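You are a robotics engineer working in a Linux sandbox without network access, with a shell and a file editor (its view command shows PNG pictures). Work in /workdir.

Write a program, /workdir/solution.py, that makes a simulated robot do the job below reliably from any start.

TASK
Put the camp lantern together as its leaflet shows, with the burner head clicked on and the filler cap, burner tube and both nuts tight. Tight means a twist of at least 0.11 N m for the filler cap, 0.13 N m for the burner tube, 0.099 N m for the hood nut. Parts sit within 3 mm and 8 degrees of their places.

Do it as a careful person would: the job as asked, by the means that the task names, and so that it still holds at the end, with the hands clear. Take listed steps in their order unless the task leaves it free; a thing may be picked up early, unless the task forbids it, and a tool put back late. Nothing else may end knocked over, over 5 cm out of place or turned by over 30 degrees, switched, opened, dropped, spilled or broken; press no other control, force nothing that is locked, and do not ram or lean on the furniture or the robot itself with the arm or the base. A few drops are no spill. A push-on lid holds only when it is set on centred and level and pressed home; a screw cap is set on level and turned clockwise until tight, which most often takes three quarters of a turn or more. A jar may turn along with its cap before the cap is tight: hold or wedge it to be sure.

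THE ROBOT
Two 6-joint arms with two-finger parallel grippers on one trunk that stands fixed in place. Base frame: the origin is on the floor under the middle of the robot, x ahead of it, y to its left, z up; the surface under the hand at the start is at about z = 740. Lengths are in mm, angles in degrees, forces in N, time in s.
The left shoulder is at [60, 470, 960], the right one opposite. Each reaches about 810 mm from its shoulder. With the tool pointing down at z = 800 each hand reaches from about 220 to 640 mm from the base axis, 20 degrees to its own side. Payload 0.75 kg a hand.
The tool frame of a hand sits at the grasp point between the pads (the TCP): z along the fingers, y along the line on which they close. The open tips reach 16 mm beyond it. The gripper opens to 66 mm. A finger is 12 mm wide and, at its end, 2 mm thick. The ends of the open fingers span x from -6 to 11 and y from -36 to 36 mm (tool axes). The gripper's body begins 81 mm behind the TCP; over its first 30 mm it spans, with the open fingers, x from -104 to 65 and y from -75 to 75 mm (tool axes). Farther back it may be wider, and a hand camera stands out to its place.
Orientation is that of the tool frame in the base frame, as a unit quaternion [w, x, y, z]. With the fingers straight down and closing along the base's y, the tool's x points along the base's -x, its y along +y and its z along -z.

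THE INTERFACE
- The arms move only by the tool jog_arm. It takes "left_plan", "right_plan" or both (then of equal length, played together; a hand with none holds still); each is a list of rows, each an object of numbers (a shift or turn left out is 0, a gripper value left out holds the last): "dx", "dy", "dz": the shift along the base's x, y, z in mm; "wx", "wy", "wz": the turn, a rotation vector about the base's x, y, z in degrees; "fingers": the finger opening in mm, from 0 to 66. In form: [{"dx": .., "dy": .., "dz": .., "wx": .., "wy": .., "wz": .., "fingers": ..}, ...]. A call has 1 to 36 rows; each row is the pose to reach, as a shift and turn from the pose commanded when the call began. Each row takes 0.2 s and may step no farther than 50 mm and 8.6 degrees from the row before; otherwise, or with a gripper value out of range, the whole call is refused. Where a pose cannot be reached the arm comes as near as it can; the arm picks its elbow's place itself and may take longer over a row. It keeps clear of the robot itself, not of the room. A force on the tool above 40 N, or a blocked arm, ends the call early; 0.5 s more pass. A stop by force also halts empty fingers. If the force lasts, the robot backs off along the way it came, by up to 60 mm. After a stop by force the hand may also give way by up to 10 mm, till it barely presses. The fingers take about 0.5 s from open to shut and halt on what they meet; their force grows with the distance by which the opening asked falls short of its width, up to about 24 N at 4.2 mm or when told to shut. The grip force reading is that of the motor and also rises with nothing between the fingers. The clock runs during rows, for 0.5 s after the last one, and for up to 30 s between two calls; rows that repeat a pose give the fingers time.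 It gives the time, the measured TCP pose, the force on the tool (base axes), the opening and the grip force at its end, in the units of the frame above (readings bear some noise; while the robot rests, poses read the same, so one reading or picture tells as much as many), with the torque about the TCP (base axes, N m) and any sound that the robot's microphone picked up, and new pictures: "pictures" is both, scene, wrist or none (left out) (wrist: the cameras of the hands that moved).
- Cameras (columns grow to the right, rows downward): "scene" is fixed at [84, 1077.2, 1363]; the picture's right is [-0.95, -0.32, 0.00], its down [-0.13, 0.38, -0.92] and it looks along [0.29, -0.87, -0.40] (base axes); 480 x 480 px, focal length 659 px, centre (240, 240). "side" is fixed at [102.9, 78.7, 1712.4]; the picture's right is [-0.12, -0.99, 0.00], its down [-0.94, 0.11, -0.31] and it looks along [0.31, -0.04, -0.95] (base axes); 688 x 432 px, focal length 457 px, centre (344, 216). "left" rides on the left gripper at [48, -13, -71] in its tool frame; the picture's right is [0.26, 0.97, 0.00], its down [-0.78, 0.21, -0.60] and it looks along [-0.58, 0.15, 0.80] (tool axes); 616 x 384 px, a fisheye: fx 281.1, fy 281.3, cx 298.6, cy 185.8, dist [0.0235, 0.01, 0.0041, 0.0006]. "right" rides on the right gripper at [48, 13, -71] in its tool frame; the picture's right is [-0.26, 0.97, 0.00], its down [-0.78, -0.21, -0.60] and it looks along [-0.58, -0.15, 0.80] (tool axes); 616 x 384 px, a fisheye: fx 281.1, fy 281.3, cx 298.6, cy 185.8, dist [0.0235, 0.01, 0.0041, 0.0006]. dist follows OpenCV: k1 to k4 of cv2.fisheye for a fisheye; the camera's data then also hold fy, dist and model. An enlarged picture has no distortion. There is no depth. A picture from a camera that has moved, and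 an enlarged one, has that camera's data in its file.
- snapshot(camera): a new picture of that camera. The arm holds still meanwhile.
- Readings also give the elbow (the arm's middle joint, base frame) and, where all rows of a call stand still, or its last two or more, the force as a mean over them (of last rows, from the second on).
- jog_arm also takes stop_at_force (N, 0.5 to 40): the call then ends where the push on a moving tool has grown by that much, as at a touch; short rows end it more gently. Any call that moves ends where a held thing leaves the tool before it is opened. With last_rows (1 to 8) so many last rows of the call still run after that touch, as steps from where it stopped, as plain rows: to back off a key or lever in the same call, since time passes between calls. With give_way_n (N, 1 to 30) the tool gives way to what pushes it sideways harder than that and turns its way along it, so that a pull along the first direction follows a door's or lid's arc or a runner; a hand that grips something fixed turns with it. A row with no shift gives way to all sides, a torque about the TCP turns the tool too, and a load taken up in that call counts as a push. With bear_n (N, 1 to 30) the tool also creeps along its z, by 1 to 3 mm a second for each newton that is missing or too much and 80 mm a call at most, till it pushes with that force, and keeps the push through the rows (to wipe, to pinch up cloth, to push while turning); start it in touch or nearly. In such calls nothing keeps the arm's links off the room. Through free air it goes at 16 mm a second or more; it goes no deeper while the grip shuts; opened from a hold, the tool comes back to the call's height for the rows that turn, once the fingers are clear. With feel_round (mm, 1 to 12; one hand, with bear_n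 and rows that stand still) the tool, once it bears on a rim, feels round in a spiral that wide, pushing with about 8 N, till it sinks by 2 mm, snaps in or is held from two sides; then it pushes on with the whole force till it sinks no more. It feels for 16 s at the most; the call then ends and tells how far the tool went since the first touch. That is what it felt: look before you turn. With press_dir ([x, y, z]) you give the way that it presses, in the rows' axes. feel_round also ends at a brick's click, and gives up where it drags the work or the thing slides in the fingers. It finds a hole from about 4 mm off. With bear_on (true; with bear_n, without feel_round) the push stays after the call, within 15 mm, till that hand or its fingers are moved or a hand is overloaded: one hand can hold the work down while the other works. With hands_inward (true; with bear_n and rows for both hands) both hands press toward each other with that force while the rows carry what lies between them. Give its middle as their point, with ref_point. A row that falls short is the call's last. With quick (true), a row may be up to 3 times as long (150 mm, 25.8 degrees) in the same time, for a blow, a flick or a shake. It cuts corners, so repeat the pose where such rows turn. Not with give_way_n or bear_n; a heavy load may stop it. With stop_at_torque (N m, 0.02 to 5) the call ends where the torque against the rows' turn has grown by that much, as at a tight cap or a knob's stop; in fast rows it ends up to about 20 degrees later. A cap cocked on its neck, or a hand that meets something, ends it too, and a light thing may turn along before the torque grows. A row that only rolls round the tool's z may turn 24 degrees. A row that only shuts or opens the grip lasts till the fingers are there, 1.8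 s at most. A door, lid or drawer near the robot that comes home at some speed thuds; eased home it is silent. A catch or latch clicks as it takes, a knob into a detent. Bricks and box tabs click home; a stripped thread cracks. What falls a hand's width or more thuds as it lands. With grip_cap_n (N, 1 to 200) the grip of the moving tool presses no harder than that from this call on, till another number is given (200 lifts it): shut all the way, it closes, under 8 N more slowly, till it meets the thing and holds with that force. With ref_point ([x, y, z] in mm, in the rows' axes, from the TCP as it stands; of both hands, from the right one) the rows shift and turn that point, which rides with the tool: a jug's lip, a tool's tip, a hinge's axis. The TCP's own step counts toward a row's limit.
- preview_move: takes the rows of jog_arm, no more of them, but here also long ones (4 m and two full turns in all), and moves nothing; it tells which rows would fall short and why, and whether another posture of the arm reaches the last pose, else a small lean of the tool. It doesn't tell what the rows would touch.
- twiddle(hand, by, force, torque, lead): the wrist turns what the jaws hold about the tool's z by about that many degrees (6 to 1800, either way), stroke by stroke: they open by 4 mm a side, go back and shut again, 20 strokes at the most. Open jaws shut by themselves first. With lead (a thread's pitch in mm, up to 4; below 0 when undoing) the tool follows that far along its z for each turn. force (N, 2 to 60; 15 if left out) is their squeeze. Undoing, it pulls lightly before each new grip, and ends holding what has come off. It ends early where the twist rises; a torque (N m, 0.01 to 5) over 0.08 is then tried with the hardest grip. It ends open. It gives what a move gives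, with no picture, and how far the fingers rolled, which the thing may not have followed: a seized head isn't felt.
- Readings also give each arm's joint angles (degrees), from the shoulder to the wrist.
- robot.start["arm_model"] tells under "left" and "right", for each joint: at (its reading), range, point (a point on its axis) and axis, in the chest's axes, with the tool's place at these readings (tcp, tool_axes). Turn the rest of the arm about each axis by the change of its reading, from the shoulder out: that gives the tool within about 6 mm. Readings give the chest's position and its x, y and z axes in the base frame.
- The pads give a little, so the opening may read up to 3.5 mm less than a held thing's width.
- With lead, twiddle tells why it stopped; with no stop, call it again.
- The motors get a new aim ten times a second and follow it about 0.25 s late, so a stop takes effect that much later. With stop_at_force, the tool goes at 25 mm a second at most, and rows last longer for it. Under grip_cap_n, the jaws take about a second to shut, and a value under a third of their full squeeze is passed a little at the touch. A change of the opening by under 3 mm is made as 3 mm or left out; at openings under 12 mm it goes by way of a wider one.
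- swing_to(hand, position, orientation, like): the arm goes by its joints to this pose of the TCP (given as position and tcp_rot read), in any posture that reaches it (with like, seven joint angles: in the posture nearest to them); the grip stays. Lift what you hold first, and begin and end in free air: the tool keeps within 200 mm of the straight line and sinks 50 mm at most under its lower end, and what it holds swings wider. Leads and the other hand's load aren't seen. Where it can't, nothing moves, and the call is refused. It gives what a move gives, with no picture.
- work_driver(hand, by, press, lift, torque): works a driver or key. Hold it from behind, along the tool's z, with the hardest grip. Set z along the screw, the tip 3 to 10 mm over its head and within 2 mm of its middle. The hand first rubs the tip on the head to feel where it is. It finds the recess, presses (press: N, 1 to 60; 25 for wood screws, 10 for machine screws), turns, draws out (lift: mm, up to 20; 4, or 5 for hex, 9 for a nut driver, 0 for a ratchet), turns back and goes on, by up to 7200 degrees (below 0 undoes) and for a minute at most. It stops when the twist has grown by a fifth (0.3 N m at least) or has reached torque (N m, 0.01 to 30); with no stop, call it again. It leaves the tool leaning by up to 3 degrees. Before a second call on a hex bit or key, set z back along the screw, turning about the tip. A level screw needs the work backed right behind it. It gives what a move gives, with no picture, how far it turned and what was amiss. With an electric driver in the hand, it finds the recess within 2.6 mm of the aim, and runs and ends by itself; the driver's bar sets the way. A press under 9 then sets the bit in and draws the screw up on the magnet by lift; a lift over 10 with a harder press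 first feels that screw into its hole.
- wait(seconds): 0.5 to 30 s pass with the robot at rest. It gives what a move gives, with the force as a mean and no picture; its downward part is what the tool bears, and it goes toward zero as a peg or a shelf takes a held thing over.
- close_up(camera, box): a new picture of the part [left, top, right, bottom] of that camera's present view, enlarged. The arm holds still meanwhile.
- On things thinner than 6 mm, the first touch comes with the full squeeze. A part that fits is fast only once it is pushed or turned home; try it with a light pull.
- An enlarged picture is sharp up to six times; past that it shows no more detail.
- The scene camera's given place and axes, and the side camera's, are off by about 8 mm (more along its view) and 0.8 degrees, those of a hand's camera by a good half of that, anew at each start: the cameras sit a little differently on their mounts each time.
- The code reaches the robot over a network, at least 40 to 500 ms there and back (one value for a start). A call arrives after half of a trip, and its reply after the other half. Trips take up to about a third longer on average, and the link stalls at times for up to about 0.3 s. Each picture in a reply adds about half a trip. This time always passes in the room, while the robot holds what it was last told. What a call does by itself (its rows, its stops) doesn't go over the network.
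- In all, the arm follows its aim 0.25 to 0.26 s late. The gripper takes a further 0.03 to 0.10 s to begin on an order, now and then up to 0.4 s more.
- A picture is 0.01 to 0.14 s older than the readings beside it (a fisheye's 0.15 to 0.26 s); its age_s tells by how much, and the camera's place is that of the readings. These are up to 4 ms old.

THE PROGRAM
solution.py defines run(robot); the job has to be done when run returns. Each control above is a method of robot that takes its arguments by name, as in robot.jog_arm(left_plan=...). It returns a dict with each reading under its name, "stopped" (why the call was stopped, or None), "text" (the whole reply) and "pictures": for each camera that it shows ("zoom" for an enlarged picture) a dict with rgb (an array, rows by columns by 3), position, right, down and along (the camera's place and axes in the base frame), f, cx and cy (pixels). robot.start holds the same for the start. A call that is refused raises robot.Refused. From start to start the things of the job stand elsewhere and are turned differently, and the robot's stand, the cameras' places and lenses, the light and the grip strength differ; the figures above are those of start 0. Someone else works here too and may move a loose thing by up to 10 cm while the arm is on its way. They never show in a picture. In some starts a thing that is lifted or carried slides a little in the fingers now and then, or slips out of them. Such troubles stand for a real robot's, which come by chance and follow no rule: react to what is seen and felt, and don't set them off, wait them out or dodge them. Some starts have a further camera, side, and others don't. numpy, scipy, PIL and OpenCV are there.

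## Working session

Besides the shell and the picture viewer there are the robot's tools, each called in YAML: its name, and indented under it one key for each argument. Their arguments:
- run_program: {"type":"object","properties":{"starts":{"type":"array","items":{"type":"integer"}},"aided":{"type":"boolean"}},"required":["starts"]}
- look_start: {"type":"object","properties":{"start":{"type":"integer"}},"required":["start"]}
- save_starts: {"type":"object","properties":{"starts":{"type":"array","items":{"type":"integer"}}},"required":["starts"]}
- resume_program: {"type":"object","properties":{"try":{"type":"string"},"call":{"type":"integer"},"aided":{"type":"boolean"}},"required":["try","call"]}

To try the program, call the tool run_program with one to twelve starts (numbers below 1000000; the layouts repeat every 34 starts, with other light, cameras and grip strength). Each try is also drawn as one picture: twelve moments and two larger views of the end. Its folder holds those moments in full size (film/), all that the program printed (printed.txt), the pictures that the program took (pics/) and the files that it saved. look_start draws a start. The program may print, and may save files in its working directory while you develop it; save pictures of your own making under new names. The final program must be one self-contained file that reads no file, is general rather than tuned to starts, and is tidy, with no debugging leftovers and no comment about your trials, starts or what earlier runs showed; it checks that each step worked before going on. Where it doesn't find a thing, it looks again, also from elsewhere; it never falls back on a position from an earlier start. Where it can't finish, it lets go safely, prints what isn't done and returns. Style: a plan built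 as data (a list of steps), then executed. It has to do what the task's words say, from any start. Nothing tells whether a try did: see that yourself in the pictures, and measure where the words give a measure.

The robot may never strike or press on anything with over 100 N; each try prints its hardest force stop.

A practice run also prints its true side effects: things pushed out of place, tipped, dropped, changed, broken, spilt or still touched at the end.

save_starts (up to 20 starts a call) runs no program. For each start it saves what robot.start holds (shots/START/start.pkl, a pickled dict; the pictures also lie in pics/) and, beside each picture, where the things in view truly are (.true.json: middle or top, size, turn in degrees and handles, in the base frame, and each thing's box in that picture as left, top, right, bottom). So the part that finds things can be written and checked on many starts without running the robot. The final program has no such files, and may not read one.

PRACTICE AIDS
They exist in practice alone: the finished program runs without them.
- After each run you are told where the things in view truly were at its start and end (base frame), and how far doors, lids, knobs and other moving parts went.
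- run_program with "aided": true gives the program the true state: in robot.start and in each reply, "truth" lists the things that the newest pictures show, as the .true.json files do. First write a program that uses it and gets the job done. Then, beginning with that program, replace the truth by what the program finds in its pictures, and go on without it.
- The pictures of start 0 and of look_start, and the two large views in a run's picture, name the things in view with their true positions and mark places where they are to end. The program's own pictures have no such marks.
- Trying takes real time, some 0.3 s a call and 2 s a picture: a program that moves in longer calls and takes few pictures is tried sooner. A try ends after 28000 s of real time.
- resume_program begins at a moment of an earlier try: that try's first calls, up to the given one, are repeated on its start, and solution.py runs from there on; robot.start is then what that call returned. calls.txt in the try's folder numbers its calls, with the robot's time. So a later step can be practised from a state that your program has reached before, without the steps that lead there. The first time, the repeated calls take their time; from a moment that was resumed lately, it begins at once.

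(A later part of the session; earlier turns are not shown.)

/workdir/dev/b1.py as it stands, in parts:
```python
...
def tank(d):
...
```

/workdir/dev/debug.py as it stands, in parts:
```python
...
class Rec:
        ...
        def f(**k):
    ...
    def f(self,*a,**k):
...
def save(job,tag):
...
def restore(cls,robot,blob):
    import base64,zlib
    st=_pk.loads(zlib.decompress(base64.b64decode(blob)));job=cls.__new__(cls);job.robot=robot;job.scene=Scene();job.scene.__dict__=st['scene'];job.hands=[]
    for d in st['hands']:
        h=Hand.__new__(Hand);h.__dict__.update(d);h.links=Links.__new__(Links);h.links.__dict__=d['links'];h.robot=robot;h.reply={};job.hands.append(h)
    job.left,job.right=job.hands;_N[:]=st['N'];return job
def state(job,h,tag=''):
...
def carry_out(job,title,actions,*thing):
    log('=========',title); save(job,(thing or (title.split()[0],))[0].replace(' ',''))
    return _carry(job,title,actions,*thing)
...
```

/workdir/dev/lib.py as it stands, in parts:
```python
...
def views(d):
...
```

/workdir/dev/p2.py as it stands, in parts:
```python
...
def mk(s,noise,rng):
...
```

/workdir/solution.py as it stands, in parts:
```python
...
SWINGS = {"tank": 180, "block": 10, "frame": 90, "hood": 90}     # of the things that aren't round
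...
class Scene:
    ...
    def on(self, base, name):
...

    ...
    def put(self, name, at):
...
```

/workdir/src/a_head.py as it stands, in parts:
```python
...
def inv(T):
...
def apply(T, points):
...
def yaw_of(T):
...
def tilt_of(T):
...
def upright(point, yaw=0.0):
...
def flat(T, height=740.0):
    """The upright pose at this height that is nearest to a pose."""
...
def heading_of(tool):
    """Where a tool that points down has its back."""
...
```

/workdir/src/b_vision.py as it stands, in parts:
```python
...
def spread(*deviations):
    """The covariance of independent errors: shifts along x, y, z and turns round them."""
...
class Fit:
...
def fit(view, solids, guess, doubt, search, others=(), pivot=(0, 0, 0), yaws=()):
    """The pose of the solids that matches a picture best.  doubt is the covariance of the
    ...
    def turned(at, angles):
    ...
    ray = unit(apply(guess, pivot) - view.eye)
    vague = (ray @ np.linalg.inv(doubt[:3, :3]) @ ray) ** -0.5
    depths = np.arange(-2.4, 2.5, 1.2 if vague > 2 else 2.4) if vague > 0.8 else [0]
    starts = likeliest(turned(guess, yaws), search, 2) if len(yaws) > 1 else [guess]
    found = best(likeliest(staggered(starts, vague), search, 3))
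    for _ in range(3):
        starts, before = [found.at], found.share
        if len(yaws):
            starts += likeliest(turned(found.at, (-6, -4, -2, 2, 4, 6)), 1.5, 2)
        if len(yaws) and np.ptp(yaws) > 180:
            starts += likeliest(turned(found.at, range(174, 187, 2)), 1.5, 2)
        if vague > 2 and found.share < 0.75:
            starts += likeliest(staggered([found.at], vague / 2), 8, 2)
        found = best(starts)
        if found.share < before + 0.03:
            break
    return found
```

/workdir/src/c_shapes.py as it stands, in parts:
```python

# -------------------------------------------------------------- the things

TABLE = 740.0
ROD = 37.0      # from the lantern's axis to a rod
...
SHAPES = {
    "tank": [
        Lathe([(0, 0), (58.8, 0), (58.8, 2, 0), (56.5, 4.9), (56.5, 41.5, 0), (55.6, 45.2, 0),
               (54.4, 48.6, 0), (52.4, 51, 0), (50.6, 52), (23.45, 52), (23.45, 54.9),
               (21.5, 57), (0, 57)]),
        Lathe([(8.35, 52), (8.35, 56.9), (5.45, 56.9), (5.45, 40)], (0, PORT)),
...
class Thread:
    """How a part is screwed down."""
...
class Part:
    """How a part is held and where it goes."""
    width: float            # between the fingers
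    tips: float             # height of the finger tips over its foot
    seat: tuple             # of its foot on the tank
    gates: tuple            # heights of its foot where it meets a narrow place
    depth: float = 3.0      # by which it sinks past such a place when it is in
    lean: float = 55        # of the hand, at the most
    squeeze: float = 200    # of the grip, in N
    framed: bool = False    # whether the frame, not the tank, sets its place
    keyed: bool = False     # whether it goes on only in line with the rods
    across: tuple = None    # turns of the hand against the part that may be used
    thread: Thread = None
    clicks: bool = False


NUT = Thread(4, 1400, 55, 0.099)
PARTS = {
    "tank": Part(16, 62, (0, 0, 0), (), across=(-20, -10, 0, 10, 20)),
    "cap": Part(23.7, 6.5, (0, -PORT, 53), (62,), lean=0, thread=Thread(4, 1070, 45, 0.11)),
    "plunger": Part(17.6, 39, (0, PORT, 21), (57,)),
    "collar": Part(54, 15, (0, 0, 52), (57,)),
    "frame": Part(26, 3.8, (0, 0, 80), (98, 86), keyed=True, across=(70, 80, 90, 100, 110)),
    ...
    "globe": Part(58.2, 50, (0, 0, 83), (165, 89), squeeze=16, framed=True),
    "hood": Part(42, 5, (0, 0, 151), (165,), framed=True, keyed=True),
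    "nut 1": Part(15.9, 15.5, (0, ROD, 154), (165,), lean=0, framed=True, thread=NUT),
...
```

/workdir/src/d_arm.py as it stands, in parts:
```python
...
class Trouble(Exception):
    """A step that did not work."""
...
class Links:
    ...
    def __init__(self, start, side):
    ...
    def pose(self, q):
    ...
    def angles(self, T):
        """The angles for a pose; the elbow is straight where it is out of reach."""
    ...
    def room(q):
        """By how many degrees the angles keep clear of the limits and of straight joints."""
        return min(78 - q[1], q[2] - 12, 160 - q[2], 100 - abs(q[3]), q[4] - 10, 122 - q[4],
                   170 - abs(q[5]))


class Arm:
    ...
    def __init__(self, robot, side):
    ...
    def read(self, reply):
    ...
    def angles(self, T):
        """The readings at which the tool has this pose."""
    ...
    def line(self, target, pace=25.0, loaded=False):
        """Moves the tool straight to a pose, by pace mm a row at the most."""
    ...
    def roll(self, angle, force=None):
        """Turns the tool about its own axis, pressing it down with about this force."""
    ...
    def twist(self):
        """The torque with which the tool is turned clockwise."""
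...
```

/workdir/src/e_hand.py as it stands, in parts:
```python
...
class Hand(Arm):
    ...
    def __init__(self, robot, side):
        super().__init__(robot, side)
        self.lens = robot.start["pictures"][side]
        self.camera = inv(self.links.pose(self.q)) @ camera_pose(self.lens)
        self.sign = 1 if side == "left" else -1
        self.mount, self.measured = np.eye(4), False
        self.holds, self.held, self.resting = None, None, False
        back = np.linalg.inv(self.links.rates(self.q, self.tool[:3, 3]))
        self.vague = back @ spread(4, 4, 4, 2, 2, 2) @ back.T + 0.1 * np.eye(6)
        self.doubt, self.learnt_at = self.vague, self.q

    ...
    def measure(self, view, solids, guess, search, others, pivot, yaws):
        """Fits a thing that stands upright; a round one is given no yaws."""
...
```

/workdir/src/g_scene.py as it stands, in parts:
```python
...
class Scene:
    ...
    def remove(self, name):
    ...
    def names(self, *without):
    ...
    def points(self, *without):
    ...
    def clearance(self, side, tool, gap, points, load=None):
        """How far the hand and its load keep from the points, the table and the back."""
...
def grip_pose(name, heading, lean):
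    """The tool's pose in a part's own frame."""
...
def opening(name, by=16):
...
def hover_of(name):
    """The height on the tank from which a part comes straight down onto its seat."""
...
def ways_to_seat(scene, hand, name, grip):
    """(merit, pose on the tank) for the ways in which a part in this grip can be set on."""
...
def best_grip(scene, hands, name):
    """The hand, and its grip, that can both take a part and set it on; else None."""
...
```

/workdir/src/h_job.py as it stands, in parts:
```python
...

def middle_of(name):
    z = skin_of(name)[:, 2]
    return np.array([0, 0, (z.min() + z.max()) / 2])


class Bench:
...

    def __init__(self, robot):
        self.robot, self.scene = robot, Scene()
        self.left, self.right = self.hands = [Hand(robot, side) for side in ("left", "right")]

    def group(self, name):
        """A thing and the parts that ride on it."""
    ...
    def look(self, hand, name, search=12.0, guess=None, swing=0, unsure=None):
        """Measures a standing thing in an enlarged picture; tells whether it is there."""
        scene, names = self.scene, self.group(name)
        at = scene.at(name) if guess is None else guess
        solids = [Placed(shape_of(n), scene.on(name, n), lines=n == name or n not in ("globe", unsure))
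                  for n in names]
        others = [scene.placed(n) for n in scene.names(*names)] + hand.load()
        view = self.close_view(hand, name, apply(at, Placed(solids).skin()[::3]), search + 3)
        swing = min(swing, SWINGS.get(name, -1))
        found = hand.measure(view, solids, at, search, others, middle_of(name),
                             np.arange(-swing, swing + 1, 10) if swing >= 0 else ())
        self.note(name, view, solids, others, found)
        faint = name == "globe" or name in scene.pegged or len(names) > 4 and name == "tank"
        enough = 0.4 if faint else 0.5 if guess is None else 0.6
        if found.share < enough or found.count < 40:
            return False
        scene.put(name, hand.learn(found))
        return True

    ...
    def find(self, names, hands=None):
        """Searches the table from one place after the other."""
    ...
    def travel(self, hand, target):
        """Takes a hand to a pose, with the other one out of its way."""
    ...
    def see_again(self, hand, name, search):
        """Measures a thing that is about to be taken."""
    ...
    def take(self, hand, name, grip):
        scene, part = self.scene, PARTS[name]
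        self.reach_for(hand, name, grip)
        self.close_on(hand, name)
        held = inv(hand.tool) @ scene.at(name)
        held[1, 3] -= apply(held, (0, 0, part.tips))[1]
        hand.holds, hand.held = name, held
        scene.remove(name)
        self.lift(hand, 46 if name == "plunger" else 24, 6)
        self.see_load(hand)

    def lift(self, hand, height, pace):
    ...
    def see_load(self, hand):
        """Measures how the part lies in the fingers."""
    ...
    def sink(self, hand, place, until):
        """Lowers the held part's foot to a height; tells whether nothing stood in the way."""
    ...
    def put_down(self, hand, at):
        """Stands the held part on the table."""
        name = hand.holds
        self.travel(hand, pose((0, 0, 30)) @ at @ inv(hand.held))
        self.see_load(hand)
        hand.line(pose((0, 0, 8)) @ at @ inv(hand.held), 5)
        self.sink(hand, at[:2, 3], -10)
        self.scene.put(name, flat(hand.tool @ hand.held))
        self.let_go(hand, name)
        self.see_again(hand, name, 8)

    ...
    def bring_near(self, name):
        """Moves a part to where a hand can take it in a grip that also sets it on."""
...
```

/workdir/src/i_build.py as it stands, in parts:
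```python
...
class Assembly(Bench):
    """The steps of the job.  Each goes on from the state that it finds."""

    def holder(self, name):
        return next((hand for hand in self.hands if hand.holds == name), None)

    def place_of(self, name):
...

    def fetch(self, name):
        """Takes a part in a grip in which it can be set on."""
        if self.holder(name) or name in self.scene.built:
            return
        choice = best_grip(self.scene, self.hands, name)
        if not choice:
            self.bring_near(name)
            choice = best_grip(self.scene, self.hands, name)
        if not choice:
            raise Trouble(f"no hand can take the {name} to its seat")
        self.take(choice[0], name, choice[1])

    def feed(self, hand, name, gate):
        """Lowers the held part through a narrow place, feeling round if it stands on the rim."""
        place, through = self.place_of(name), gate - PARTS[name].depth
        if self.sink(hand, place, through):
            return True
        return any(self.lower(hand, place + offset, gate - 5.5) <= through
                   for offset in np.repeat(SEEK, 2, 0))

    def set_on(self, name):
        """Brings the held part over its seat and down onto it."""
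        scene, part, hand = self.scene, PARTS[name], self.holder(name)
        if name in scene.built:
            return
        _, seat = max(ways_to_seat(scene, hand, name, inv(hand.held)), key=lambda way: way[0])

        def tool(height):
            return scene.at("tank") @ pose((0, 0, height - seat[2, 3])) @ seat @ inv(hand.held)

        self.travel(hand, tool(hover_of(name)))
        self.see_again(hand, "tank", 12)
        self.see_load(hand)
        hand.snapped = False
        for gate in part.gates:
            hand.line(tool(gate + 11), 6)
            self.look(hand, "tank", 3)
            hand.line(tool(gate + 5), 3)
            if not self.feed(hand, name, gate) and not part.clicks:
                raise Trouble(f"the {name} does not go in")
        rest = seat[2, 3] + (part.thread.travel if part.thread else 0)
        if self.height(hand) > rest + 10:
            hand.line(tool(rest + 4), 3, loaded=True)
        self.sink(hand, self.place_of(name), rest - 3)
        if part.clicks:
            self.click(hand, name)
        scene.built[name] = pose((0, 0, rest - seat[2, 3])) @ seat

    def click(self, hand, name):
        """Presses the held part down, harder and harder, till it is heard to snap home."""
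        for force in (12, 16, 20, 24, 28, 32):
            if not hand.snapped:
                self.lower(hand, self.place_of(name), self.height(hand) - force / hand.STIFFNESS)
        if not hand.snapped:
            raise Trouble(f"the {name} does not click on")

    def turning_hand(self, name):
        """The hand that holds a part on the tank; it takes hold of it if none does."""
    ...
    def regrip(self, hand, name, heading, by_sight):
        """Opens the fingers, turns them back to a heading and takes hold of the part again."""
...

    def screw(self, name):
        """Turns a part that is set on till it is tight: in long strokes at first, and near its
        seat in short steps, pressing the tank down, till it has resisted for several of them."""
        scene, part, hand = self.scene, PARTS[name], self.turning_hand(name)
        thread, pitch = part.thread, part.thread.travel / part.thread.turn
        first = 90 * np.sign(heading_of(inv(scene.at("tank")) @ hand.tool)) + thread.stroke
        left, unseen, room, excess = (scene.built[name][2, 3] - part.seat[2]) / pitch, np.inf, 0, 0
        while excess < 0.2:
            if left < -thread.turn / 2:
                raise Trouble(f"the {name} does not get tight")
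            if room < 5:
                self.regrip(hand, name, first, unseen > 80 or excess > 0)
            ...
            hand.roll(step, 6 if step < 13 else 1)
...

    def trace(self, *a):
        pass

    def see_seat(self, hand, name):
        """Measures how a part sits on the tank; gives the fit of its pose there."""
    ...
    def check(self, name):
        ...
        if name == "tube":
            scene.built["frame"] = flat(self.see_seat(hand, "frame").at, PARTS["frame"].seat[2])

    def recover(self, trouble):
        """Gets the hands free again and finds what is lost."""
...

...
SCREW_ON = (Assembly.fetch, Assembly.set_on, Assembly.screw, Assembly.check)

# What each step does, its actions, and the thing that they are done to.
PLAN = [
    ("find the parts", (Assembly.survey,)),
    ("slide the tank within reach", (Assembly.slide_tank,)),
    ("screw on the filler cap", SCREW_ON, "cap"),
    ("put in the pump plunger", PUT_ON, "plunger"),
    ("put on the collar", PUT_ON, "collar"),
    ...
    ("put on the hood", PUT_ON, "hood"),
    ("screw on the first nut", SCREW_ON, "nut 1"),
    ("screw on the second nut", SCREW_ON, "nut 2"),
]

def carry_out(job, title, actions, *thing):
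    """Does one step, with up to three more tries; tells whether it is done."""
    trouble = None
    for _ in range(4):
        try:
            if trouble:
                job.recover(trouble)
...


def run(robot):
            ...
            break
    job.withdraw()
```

```bash
cd /workdir/dev; cat > c1.py <<'E'
from p2 import *
rng=np.random.default_rng(0)
for s in (15,12,33):
    j=mk(s,0,rng);sc=j.scene;h=j.left;name='mantle'
    for n in ('collar','frame','cap','plunger','tube','head'): sc.remove(n)
    sc.put('tank',upright((290,35,740),-20))
    at=sc.at(name);pts=sc.points(name);print(s,at[:2,3],'back',sc.back,{n:sc.at(n)[:2,3].round() for n in sc.loose})
    for lean in (40,45,50,55,60):
        o=[]
        for hd in range(-60,10,5):
            g=grip_pose(name,hd-yaw_of(at),lean); tools=[at@g,at@g@pose((0,0,-20)),at@g@pose((0,0,-40)),pose((0,0,5))@at@g]
            o.append('%d/%d'%(min(h.links.room(h.angles(t)) for t in tools),min(sc.clearance('left',t,opening(name),pts) for t in tools)))
        print(lean,' '.join(o))
    print(h.angles(at@grip_pose(name,-25-yaw_of(at),50)))
E
python3 c1.py
```

```text
15 [660.  49.] back 686.8176930361465 {'mantle': array([660.,  49.]), 'globe': array([ 586., -302.]), 'hood': array([ 544., -180.]), 'block': array([411., 185.]), 'tank': array([290.,  35.])}
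40 -15/15 -15/15 -12/15 -9/15 -8/15 -7/15 -8/15 -9/15 -12/15 -15/15 -15/15 -15/15 -15/15 -15/15
45 -12/15 -8/15 -5/15 -4/15 -3/15 -3/15 -3/15 -4/15 -5/15 -8/15 -12/15 -17/15 -17/15 -16/15
50 -7/14 -4/14 -3/14 -1/14 -1/14 -1/14 -1/14 -1/14 -3/14 -4/14 -7/14 -12/14 -18/14 -18/14
55 -5/6 -3/6 -1/6 0/6 -4/6 -72/6 -4/6 0/6 -1/6 -3/6 -6/6 -9/6 -19/6 -19/6
60 -5/-2 -3/-2 -6/-2 -21/-2 -45/-2 -79/-2 -45/-2 -21/-2 -6/-2 -3/-2 -5/-2 -8/-2 -14/-2 -21/-2
[-37.86  79.82  34.18  31.02  19.31 -37.92]
12 [690. 108.] back 744.9707596969166 {'mantle': array([690., 108.]), 'globe': array([ 444., -176.]), 'hood': array([ 682., -143.]), 'tank': array([290.,  35.]), 'block': array([535., 234.])}
40 -15/15 -15/13 -10/10 -7/8 -5/6 -4/6 -4/7 -4/8 -5/8 -7/8 -10/14 -15/15 -15/15 -15/15
45 -14/12 -7/9 -4/6 -3/3 -1/1 -1/1 0/1 -1/1 -1/2 -2/5 -4/13 -7/15 -13/15 -17/15
50 -8/8 -5/4 -2/1 -1/-1 0/-2 0/-4 -2/-6 0/-5 0/-3 -1/3 -2/13 -4/14 -8/14 -16/14
55 -6/2 -3/0 -1/-3 0/-6 0/-8 -4/-11 -75/-12 -4/-12 0/-6 0/2 -1/6 -3/6 -6/6 -11/6
60 -6/-3 -3/-6 -1/-9 -9/-11 -25/-12 -47/-11 -79/-10 -49/-11 -26/-8 -10/-2 -1/-2 -3/-2 -6/-2 -10/-2
[-31.25  77.32  39.44  19.84  14.23 -23.3 ]
33 [697. 116.] back 723.8176930361465 {'mantle': array([697., 116.]), 'globe': array([ 529., -281.]), 'hood': array([ 640., -225.]), 'tank': array([290.,  35.]), 'block': array([508., 187.])}
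40 -15/15 -15/15 -14/15 -8/15 -6/15 -5/14 -5/12 -5/10 -6/8 -8/9 -11/10 -15/11 -15/11 -15/11
45 -17/15 -9/15 -6/15 -4/15 -2/14 -1/10 -1/8 -1/5 -2/3 -3/2 -5/3 -8/4 -15/4 -17/6
50 -10/14 -6/14 -3/14 -1/13 0/8 0/5 -1/2 0/0 0/-1 -1/-3 -2/-3 -5/-2 -8/-1 -17/6
55 -8/6 -5/6 -2/6 0/6 0/3 -3/0 -41/-3 -5/-5 0/-7 0/-9 -1/-10 -4/-9 -7/-3 -11/4
60 -7/-2 -4/-2 -2/-2 -6/-2 -21/-3 -42/-6 -73/-10 -53/-12 -28/-11 -11/-12 -1/-11 -3/-12 -6/-6 -10/-2
[-30.23  77.81  38.42  16.25  14.44 -19.13]
```

```bash
cd /workdir; python3 - <<'E'
def sub(p,*pairs):
    s=open(p).read()
    for a,b in zip(pairs[::2],pairs[1::2]):
        assert a in s,(p,a)
        s=s.replace(a,b)
    open(p,'w').write(s)
sub('src/d_arm.py','min(78 - q[1]','min(80.3 - q[1]')
sub('src/c_shapes.py','Thread(4, 1400, 55','Thread(4.3, 2150, 55',
 '''"hood": Part(42, 5, (0, 0, 151), (165,), framed=True, keyed=True),''',
 '''"hood": Part(42, 5, (0, 0, 151), (165,), framed=True, keyed=True, blinds=True,
                 across=tuple(range(30, 151, 10))),''',
 '''    across: tuple = None''','''    blinds: bool = False    # whether it hides the tank from the camera while it is held
    across: tuple = None''')
sub('src/b_vision.py','turned(found.at, (-6, -4, -2, 2, 4, 6))','turned(found.at, {-6, -4, -2, 2, 4, 6, *yaws})')
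sub('src/h_job.py','''        swing = min(swing, SWINGS.get(name, -1))
        found = hand.measure(view, solids, at, search, others, middle_of(name),
                             np.arange(-swing, swing + 1, 10) if swing >= 0 else ())
''','''        found = hand.measure(view, solids, at, search, others, middle_of(name), yaws_of(name, swing))
''',
'''def middle_of(name):''','''def yaws_of(name, swing):
    """The turns through which a thing is sought; the hood's small holes need fine ones."""
    if name not in SWINGS:
        return ()
    swing = min(swing, SWINGS[name])
    return np.arange(-90, 90, 3) if name == "hood" else np.arange(-swing, swing + 1, 10)


def middle_of(name):''',
'''        hand.holds, hand.held = name, held
''','''        hand.holds, hand.held, hand.origin = name, held, scene.at(name)
''',
'''        self.sink(hand, at[:2, 3], -10)
        self.scene.put(name, flat(hand.tool @ hand.held))''','''        self.sink(hand, at[:2, 3], at[2, 3] - TABLE - 10)
        self.scene.put(name, flat(hand.tool @ hand.held, at[2, 3]))''')
sub('src/e_hand.py','self.holds, self.held, self.resting = None, None, False','self.holds, self.held, self.origin, self.resting = None, None, None, False')
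s=open('src/i_build.py').read()
a=s.index('    def fetch(self'); b=s.index('    def feed(self')
s=s[:a]+'''    def fetch(self, name):
        """Takes a part in a grip in which it can be set on."""
        if self.holder(name) or name in self.scene.built:
            return
        choice = best_grip(self.scene, self.hands, name)
        if not choice:
            self.bring_near(name)
            choice = best_grip(self.scene, self.hands, name)
        if not choice:
            raise Trouble(f"no hand can take the {name} to its seat")
        hand, grip = choice
        if PARTS[name].blinds:
            self.rehearse(hand, name, grip)
        self.take(hand, name, grip)

    def best_seat(self, hand, name, grip):
        return max(ways_to_seat(self.scene, hand, name, grip), key=lambda way: way[0])[1]

    def over(self, seat, height):
        """The pose of a part whose foot is at a height over its seat on the tank."""
        return self.scene.at("tank") @ pose((0, 0, height - seat[2, 3])) @ seat

    def rehearse(self, hand, name, grip):
        """Measures the rods with the empty hand, from where it will hold a part over them."""
        seat = self.best_seat(hand, name, grip)
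        hand.grip(opening(name))
        for height in hover_of(name) + 20, PARTS[name].gates[0] + 8:
            self.travel(hand, self.over(seat, height) @ grip)
            self.see_again(hand, "tank", 15)
        self.see_rods(hand)
        self.rehearsed = hand.offsets, hand.doubt, hand.learnt_at

    def see_rods(self, hand):
        found = self.see_seat(hand, "frame")
        if found.share > 0.5:
            top = apply(found.at, (0, 0, 85))
            self.scene.built["frame"] = upright((*top[:2], PARTS["frame"].seat[2]), yaw_of(found.at))

'''+s[b:]
a=s.index('    def set_on(self'); b=s.index('    def click(self')
s=s[:a]+'''    def set_on(self, name):
        """Brings the held part over its seat and down onto it."""
        scene, part, hand = self.scene, PARTS[name], self.holder(name)
        if name in scene.built:
            return
        if part.blinds:
            hand.offsets, hand.doubt, hand.learnt_at = self.rehearsed
        seat = self.best_seat(hand, name, inv(hand.held))
        askew = pose(turn=(0, 0, part.keyed * (0, 2.5, -2.5)[self.tries % 3]))

        def tool(height):
            return self.over(seat, height) @ askew @ inv(hand.held)

        self.travel(hand, tool(hover_of(name)))
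        if not part.blinds:
            self.see_again(hand, "tank", 12)
        hand.snapped = False
        for gate in part.gates:
            self.see_load(hand)
            hand.line(tool(gate + 11), 6)
            if not part.blinds:
                self.look(hand, "tank", 3)
            hand.line(tool(gate + 5), 3)
            if not self.feed(hand, name, gate) and not part.clicks:
                raise Trouble(f"the {name} does not go in")
        rest = seat[2, 3] + (part.thread.travel if part.thread else 0)
        if self.height(hand) > rest + 12:
            hand.line(tool(rest + 5), 3, loaded=True)
        self.sink(hand, self.place_of(name), rest - 3)
        if part.clicks:
            self.click(hand, name)
        self.see_load(hand)
        if self.height(hand) > rest + 4.5 or tilt_of(hand.tool @ hand.held) > 6:
            raise Trouble(f"the {name} does not go down")
        scene.built[name] = pose((0, 0, rest - seat[2, 3])) @ seat

'''+s[b:]
a=s.index('    def screw(self'); b=s.index('    def trace(self')
s=s[:a]+'''    def screw(self, name, short=None):
        """Turns a part that is set on till it is tight, or so many degrees short of its seat:
        in long strokes at first, and then in short steps, with the tank pressed down, till it
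        has resisted for several of them."""
        scene, part, hand = self.scene, PARTS[name], self.turning_hand(name)
        thread, pitch = part.thread, part.thread.travel / part.thread.turn
        first = 90 * np.sign(heading_of(inv(scene.at("tank")) @ hand.tool)) + thread.stroke
        left, unseen, room, excess = (scene.built[name][2, 3] - part.seat[2]) / pitch, np.inf, 0, 0
        while excess < 0.18 and (short is None or left > short + 1):
            if left < -thread.turn / 3:
                raise Trouble(f"the {name} does not get tight")
            if room < 5:
                by_sight = unseen > 80 or excess > 0
                self.regrip(hand, name, first, by_sight)
                unseen, room = 0 if by_sight else unseen, 2 * thread.stroke
            step = min(5 if excess > 0.01 else max(left - (short or 70), 12), room)
            hand.roll(step, 5 if step < 13 else 1)
            excess = max(excess + np.clip(hand.twist() - thread.tight - 0.01, -0.01, 0.07), 0)
            left, unseen, room = left - step, unseen + step, room - step
            scene.built[name][2, 3] = part.seat[2] + max(left, 0) * pitch
            self.trace(hand, name, thread.turn - left)
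        if short is None:
            scene.built[name] = scene.seat(name)

    def run_down(self, name):
        """Turns a nut down to the hood; a single tight nut would lever the hood up."""
        self.screw(name, short=50)

'''+s[b:]
s=s.replace('''            scene.built["frame"] = flat(self.see_seat(hand, "frame").at, PARTS["frame"].seat[2])
''','''            self.see_rods(hand)
''')
a=s.index('    def recover(self'); b=s.index('\n\n# -------',a)
s=s[:a]+'''    def get_free(self):
        """Takes the hands up, away from the work; they keep only what is loose."""
        for hand in self.hands:
            if not hand.resting:
                name = hand.holds
                if name in self.scene.built or name and hand.gap < PARTS[name].width - 4:
                    hand.holds = None
                if not hand.holds:
                    hand.grip(min(hand.gap + 10, 66))
                self.lift(hand, 40, 8)

    def recover(self, trouble):
        """Gets the hands free again and finds what is lost."""
        scene = self.scene
        self.get_free()
        if isinstance(trouble, Lost):
            self.find(["block" if trouble.args[0] in scene.pegged else trouble.args[0]])
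        self.find([name for name in PARTS if name not in scene.names() and not self.holder(name)
                   and name not in scene.pegged])

    def put_back(self):
        """Stands a part that is still held where it was taken from."""
        self.get_free()
        for hand in self.hands:
            if hand.holds:
                self.put_down(hand, hand.origin)

    def withdraw(self):
        for hand in self.hands:
            self.rest(hand)
'''+s[b:]
s=s.replace('''    ("screw on the first nut", SCREW_ON, "nut 1"),
    ("screw on the second nut", SCREW_ON, "nut 2"),
''','''    ("run down the first nut", RUN_DOWN, "nut 1"),
    ("screw on the second nut", SCREW_ON, "nut 2"),
    ("tighten the first nut", TIGHTEN, "nut 1"),
    ("tighten the second nut", TIGHTEN, "nut 2"),
    ("take the hands away", (Assembly.withdraw,)),
''')
s=s.replace('''
# What each step''','''RUN_DOWN = (Assembly.fetch, Assembly.set_on, Assembly.run_down, Assembly.check)
TIGHTEN = (Assembly.screw, Assembly.check)

# What each step''')
s=s.replace('''    ("take the hands away", (Assembly.withdraw,)),
]
''','''    ("take the hands away", (Assembly.withdraw,)),
]
GIVE_UP = [("put the part back", (Assembly.put_back,)), PLAN[-1]]
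''')
s=s.replace("    for _ in range(4):\n        try:\n            if trouble:","    for job.tries in range(4):\n        try:\n            if trouble:")
s=s.replace('''            break
    job.withdraw()
''','''            for rest in GIVE_UP:
                carry_out(job, *rest)
            return
''')
s=s.replace('''    def holder(self, name):''','''    def __init__(self, robot):
        super().__init__(robot)
        self.tries, self.rehearsed = 0, None

    def holder(self, name):''')
open('src/i_build.py','w').write(s)
sub('dev/debug.py',"save(job,(thing or (title.split()[0],))[0].replace(' ',''))","save(job,('t' if 'tighten' in title else '')+(thing or (title.split()[0],))[0].replace(' ',''))",
"job.left,job.right=job.hands;_N","job.tries=0;job.left,job.right=job.hands;_N")
E
cat > dev/h1.py <<'E'
from lib import *
import time
for run in ('037_start103','037_start104','037_start109','037_start108'):
    for v in views(run):
        if v.tag=='hood':
            t=time.time();f=fit(v,SHAPES['hood'],v.found,spread(5,5,3,1,1,300),8,(),middle_of('hood'),yaws_of('hood',10))
            print(run[-3:],v.call,'%.1f %.2f -> %.1f %.2f  %.1fs'%(yaw_of(v.found),v.share,yaw_of(f.at),f.share,time.time()-t))
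E
python3 dev/h1.py; dev/build.sh dev/debug.py
```

```text
103 18 36.2 0.74 -> -15.9 0.87  0.9s
103 883 31.0 0.65 -> -13.7 0.84  1.1s
103 886 18.0 0.66 -> -14.0 0.86  1.2s
103 889 17.3 0.65 -> -14.2 0.85  1.2s
104 18 47.0 0.73 -> 16.2 0.87  0.9s
104 940 58.0 0.69 -> 39.8 0.69  0.9s
104 943 50.3 0.61 -> 14.9 0.79  1.2s
104 946 61.9 0.62 -> 15.0 0.80  1.3s
104 949 50.1 0.62 -> 15.1 0.80  1.2s
109 16 2.1 0.87 -> 2.0 0.87  0.8s
109 924 1.9 0.81 -> 1.9 0.81  1.0s
109 927 2.4 0.77 -> 2.4 0.77  1.2s
108 16 46.4 0.73 -> 23.8 0.86  0.9s
108 985 33.2 0.72 -> 23.4 0.84  1.0s
108 988 23.8 0.86 -> 23.7 0.86  1.3s
108 991 23.7 0.89 -> 23.7 0.89  1.2s
1918 solution.py
```

```bash
cd /workdir; ls; wc -l src/*; cat dev/build.sh; cat dev/sum.sh; ls runs | tail -15
```

```text
__pycache__
dev
pics
runs
shots
solution.py
src
start0
   77 src/a_head.py
  374 src/b_vision.py
  111 src/c_shapes.py
  218 src/d_arm.py
  106 src/e_hand.py
   74 src/f_search.py
  256 src/g_scene.py
  300 src/h_job.py
  286 src/i_build.py
 1802 total
#!/bin/bash
# build.sh [extra files]: src/*.py (+ extras) -> solution.py
cd /workdir; cat src/*.py "$@" > solution.py; python3 -m py_compile solution.py && wc -l solution.py
#!/bin/bash
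# sum.sh RUN : one-paragraph summary of each start
for d in /workdir/runs/$1*; do echo "## $(basename $d) $(grep -e '=====' $d/out.txt | tail -1 | sed 's/=========//') | $(tail -1 $d/out.txt)"; grep -e TROUBLE -e Error -e REFUSED -e MOVED -e 'SOUND' $d/out.txt | grep -v 'heard: snap' | sed 's/  */ /g; s/\[ /[/g; s/ \]/]/g; s/; the commanded pose is now the measured one//; s/< carry_out//; s/^\[\([0-9]*\) [0-9]*s\]/\1/; s/TROUBLE //' | cut -c1-${2:-150} | head -${3:-8}; done
035_start8
036_start0
036_start1
036_start23
036_start4
037_start100
037_start101
037_start102
037_start103
037_start104
037_start105
037_start106
037_start107
037_start108
037_start109
```

```bash
cd /workdir; cat src/i_build.py
```

```text
# ------------------------------------------------------ putting it together

# Offsets at which a part that stands on a rim is tried, in turn.
SEEK = [radius * spin("z", 360 * k / count)[:2, 0]
        for radius, count in ((0, 1), (1.2, 6), (2.3, 8)) for k in range(count)]


class Assembly(Bench):
    """The steps of the job.  Each goes on from the state that it finds."""

    def __init__(self, robot):
        super().__init__(robot)
        self.tries, self.rehearsed = 0, None

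    def holder(self, name):
        return next((hand for hand in self.hands if hand.holds == name), None)

    def place_of(self, name):
        return (self.scene.at("tank") @ self.scene.seat(name))[:2, 3]

    def fetch(self, name):
        """Takes a part in a grip in which it can be set on."""
        if self.holder(name) or name in self.scene.built:
            return
        choice = best_grip(self.scene, self.hands, name)
        if not choice:
            self.bring_near(name)
            choice = best_grip(self.scene, self.hands, name)
        if not choice:
            raise Trouble(f"no hand can take the {name} to its seat")
        hand, grip = choice
        if PARTS[name].blinds:
            self.rehearse(hand, name, grip)
        self.take(hand, name, grip)

    def best_seat(self, hand, name, grip):
        return max(ways_to_seat(self.scene, hand, name, grip), key=lambda way: way[0])[1]

    def over(self, seat, height):
        """The pose of a part whose foot is at a height over its seat on the tank."""
        return self.scene.at("tank") @ pose((0, 0, height - seat[2, 3])) @ seat

    def rehearse(self, hand, name, grip):
        """Measures the rods with the empty hand, from where it will hold a part over them."""
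        seat = self.best_seat(hand, name, grip)
        hand.grip(opening(name))
        for height in hover_of(name) + 20, PARTS[name].gates[0] + 8:
            self.travel(hand, self.over(seat, height) @ grip)
            self.see_again(hand, "tank", 15)
        self.see_rods(hand)
        self.rehearsed = hand.offsets, hand.doubt, hand.learnt_at

    def see_rods(self, hand):
        found = self.see_seat(hand, "frame")
        if found.share > 0.5:
            top = apply(found.at, (0, 0, 85))
            self.scene.built["frame"] = upright((*top[:2], PARTS["frame"].seat[2]), yaw_of(found.at))

    def feed(self, hand, name, gate):
        """Lowers the held part through a narrow place, feeling round if it stands on the rim."""
        place, through = self.place_of(name), gate - PARTS[name].depth
        if self.sink(hand, place, through):
            return True
        return any(self.lower(hand, place + offset, gate - 5.5) <= through
                   for offset in np.repeat(SEEK, 2, 0))

    def set_on(self, name):
        """Brings the held part over its seat and down onto it."""
        scene, part, hand = self.scene, PARTS[name], self.holder(name)
        if name in scene.built:
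            return
        if part.blinds:
            hand.offsets, hand.doubt, hand.learnt_at = self.rehearsed
        seat = self.best_seat(hand, name, inv(hand.held))
        askew = pose(turn=(0, 0, part.keyed * (0, 2.5, -2.5)[self.tries % 3]))

        def tool(height):
            return self.over(seat, height) @ askew @ inv(hand.held)

        self.travel(hand, tool(hover_of(name)))
        if not part.blinds:
            self.see_again(hand, "tank", 12)
        hand.snapped = False
        for gate in part.gates:
            self.see_load(hand)
            hand.line(tool(gate + 11), 6)
            if not part.blinds:
                self.look(hand, "tank", 3)
            hand.line(tool(gate + 5), 3)
            if not self.feed(hand, name, gate) and not part.clicks:
                raise Trouble(f"the {name} does not go in")
        rest = seat[2, 3] + (part.thread.travel if part.thread else 0)
        if self.height(hand) > rest + 12:
            hand.line(tool(rest + 5), 3, loaded=True)
        self.sink(hand, self.place_of(name), rest - 3)
        if part.clicks:
            self.click(hand, name)
        self.see_load(hand)
        if self.height(hand) > rest + 4.5 or tilt_of(hand.tool @ hand.held) > 6:
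            raise Trouble(f"the {name} does not go down")
        scene.built[name] = pose((0, 0, rest - seat[2, 3])) @ seat

    def click(self, hand, name):
        """Presses the held part down, harder and harder, till it is heard to snap home."""
        for force in (12, 16, 20, 24, 28, 32):
            if not hand.snapped:
                self.lower(hand, self.place_of(name), self.height(hand) - force / hand.STIFFNESS)
        if not hand.snapped:
            raise Trouble(f"the {name} does not click on")

    def turning_hand(self, name):
        """The hand that holds a part on the tank; it takes hold of it if none does."""
        if not self.holder(name):
            scene, grip = self.scene, grip_pose(name, 0, 0)
            _, seat, hand = max(((*way, hand) for hand in self.hands
                                 for way in ways_to_seat(scene, hand, name, grip)),
                                key=lambda way: way[0])
            scene.built[name] = pose((0, 0, scene.built[name][2, 3] - seat[2, 3])) @ seat
            self.reach_for(hand, name, grip)
            hand.holds, hand.held = name, inv(grip)
        return self.holder(name)

    def regrip(self, hand, name, heading, by_sight):
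        """Opens the fingers, turns them back to a heading and takes hold of the part again."""
        scene = self.scene

        def target():
            foot = upright(scene.at(name)[:3, 3], yaw_of(scene.at("tank")))
            return foot @ grip_pose(name, heading, 0)

        hand.grip(opening(name, 10))
        hand.holds = None
        hand.roll(hand.angles(target())[5] - hand.q[5])
        if by_sight:
            self.see_again(hand, "tank", 6)
        hand.alight(target(), TIPS)
        self.close_on(hand, name)
        hand.holds, hand.held = name, inv(hand.tool) @ scene.at(name)

    def screw(self, name, short=None):
        """Turns a part that is set on till it is tight, or so many degrees short of its seat:
        in long strokes at first, and then in short steps, with the tank pressed down, till it
        has resisted for several of them."""
        scene, part, hand = self.scene, PARTS[name], self.turning_hand(name)
        thread, pitch = part.thread, part.thread.travel / part.thread.turn
        first = 90 * np.sign(heading_of(inv(scene.at("tank")) @ hand.tool)) + thread.stroke
        left, unseen, room, excess = (scene.built[name][2, 3] - part.seat[2]) / pitch, np.inf, 0, 0
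        while excess < 0.18 and (short is None or left > short + 1):
            if left < -thread.turn / 3:
                raise Trouble(f"the {name} does not get tight")
            if room < 5:
                by_sight = unseen > 80 or excess > 0
                self.regrip(hand, name, first, by_sight)
                unseen, room = 0 if by_sight else unseen, 2 * thread.stroke
            step = min(5 if excess > 0.01 else max(left - (short or 70), 12), room)
            hand.roll(step, 5 if step < 13 else 1)
            excess = max(excess + np.clip(hand.twist() - thread.tight - 0.01, -0.01, 0.07), 0)
            left, unseen, room = left - step, unseen + step, room - step
            scene.built[name][2, 3] = part.seat[2] + max(left, 0) * pitch
            self.trace(hand, name, thread.turn - left)
        if short is None:
            scene.built[name] = scene.seat(name)

    def run_down(self, name):
        """Turns a nut down to the hood; a single tight nut would lever the hood up."""
        self.screw(name, short=50)

    def trace(self, *a):
        pass

    def see_seat(self, hand, name):
        """Measures how a part sits on the tank; gives the fit of its pose there."""
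        scene, at = self.scene, self.scene.built[name]
        if not self.look(hand, "tank", 8, swing=10, unsure=name):
            raise Lost("tank")
        view = self.close_view(hand, name, apply(scene.at(name), skin_of(name)), 9)
        others = [scene.placed(n) for n in scene.names(name)]
        doubt = spread(0.6, 0.6, 4, 1.5, 1.5, 2 if PARTS[name].keyed else 0.1)
        found = fit(view, shape_of(name), scene.at(name), doubt, 6, others, middle_of(name))
        self.note("seat " + name, view, shape_of(name), others, found)
        found.at = inv(scene.at("tank")) @ found.at
        return found

    def check(self, name):
        """Lets go of a part and makes sure by sight that it sits where it belongs."""
        scene, hand = self.scene, self.holder(name)
        if hand:
            self.let_go(hand, name, 8)
        else:
            hand = self.left
        found = self.see_seat(hand, name)
        off = found.at[:3, 3] - scene.seat(name)[:3, 3]
        if found.share < 0.4 or norm(off[:2]) > 2.8 or abs(off[2]) > 2 or tilt_of(found.at) > 5:
            raise Trouble(f"the {name} does not sit in its place")
        if PARTS[name].keyed:
            scene.built[name] = flat(found.at, PARTS[name].seat[2])
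        if name == "tube":
            self.see_rods(hand)

    def get_free(self):
        """Takes the hands up, away from the work; they keep only what is loose."""
        for hand in self.hands:
            if not hand.resting:
                name = hand.holds
                if name in self.scene.built or name and hand.gap < PARTS[name].width - 4:
                    hand.holds = None
                if not hand.holds:
                    hand.grip(min(hand.gap + 10, 66))
                self.lift(hand, 40, 8)

    def recover(self, trouble):
        """Gets the hands free again and finds what is lost."""
        scene = self.scene
        self.get_free()
        if isinstance(trouble, Lost):
            self.find(["block" if trouble.args[0] in scene.pegged else trouble.args[0]])
        self.find([name for name in PARTS if name not in scene.names() and not self.holder(name)
                   and name not in scene.pegged])

    def put_back(self):
        """Stands a part that is still held where it was taken from."""
        self.get_free()
        for hand in self.hands:
            if hand.holds:
                self.put_down(hand, hand.origin)

    def withdraw(self):
        for hand in self.hands:
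            self.rest(hand)


# ---------------------------------------------------------------- the plan

PUT_ON = (Assembly.fetch, Assembly.set_on, Assembly.check)
SCREW_ON = (Assembly.fetch, Assembly.set_on, Assembly.screw, Assembly.check)
RUN_DOWN = (Assembly.fetch, Assembly.set_on, Assembly.run_down, Assembly.check)
TIGHTEN = (Assembly.screw, Assembly.check)

# What each step does, its actions, and the thing that they are done to.
PLAN = [
    ("find the parts", (Assembly.survey,)),
    ("slide the tank within reach", (Assembly.slide_tank,)),
    ("screw on the filler cap", SCREW_ON, "cap"),
    ("put in the pump plunger", PUT_ON, "plunger"),
    ("put on the collar", PUT_ON, "collar"),
    ("put on the frame", PUT_ON, "frame"),
    ("screw on the burner tube", SCREW_ON, "tube"),
    ("click on the burner head", PUT_ON, "head"),
    ("put on the mantle", PUT_ON, "mantle"),
    ("put on the globe", PUT_ON, "globe"),
    ("put on the hood", PUT_ON, "hood"),
    ("run down the first nut", RUN_DOWN, "nut 1"),
    ("screw on the second nut", SCREW_ON, "nut 2"),
    ("tighten the first nut", TIGHTEN, "nut 1"),
    ("tighten the second nut", TIGHTEN, "nut 2"),
    ("take the hands away", (Assembly.withdraw,)),
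]
GIVE_UP = [("put the part back", (Assembly.put_back,)), PLAN[-1]]


def carry_out(job, title, actions, *thing):
    """Does one step, with up to three more tries; tells whether it is done."""
    trouble = None
    for job.tries in range(4):
        try:
            if trouble:
                job.recover(trouble)
            for action in actions:
                action(job, *thing)
            return True
        except (Trouble, job.robot.Refused) as error:
            trouble = error
            print(f"{title}: {error}")
    return False


def run(robot):
    job = Assembly(robot)
    for k, step in enumerate(PLAN):
        if not carry_out(job, *step):
            print("Not done: " + "; ".join(title for title, *_ in PLAN[k:]))
            for rest in GIVE_UP:
                carry_out(job, *rest)
            return
```

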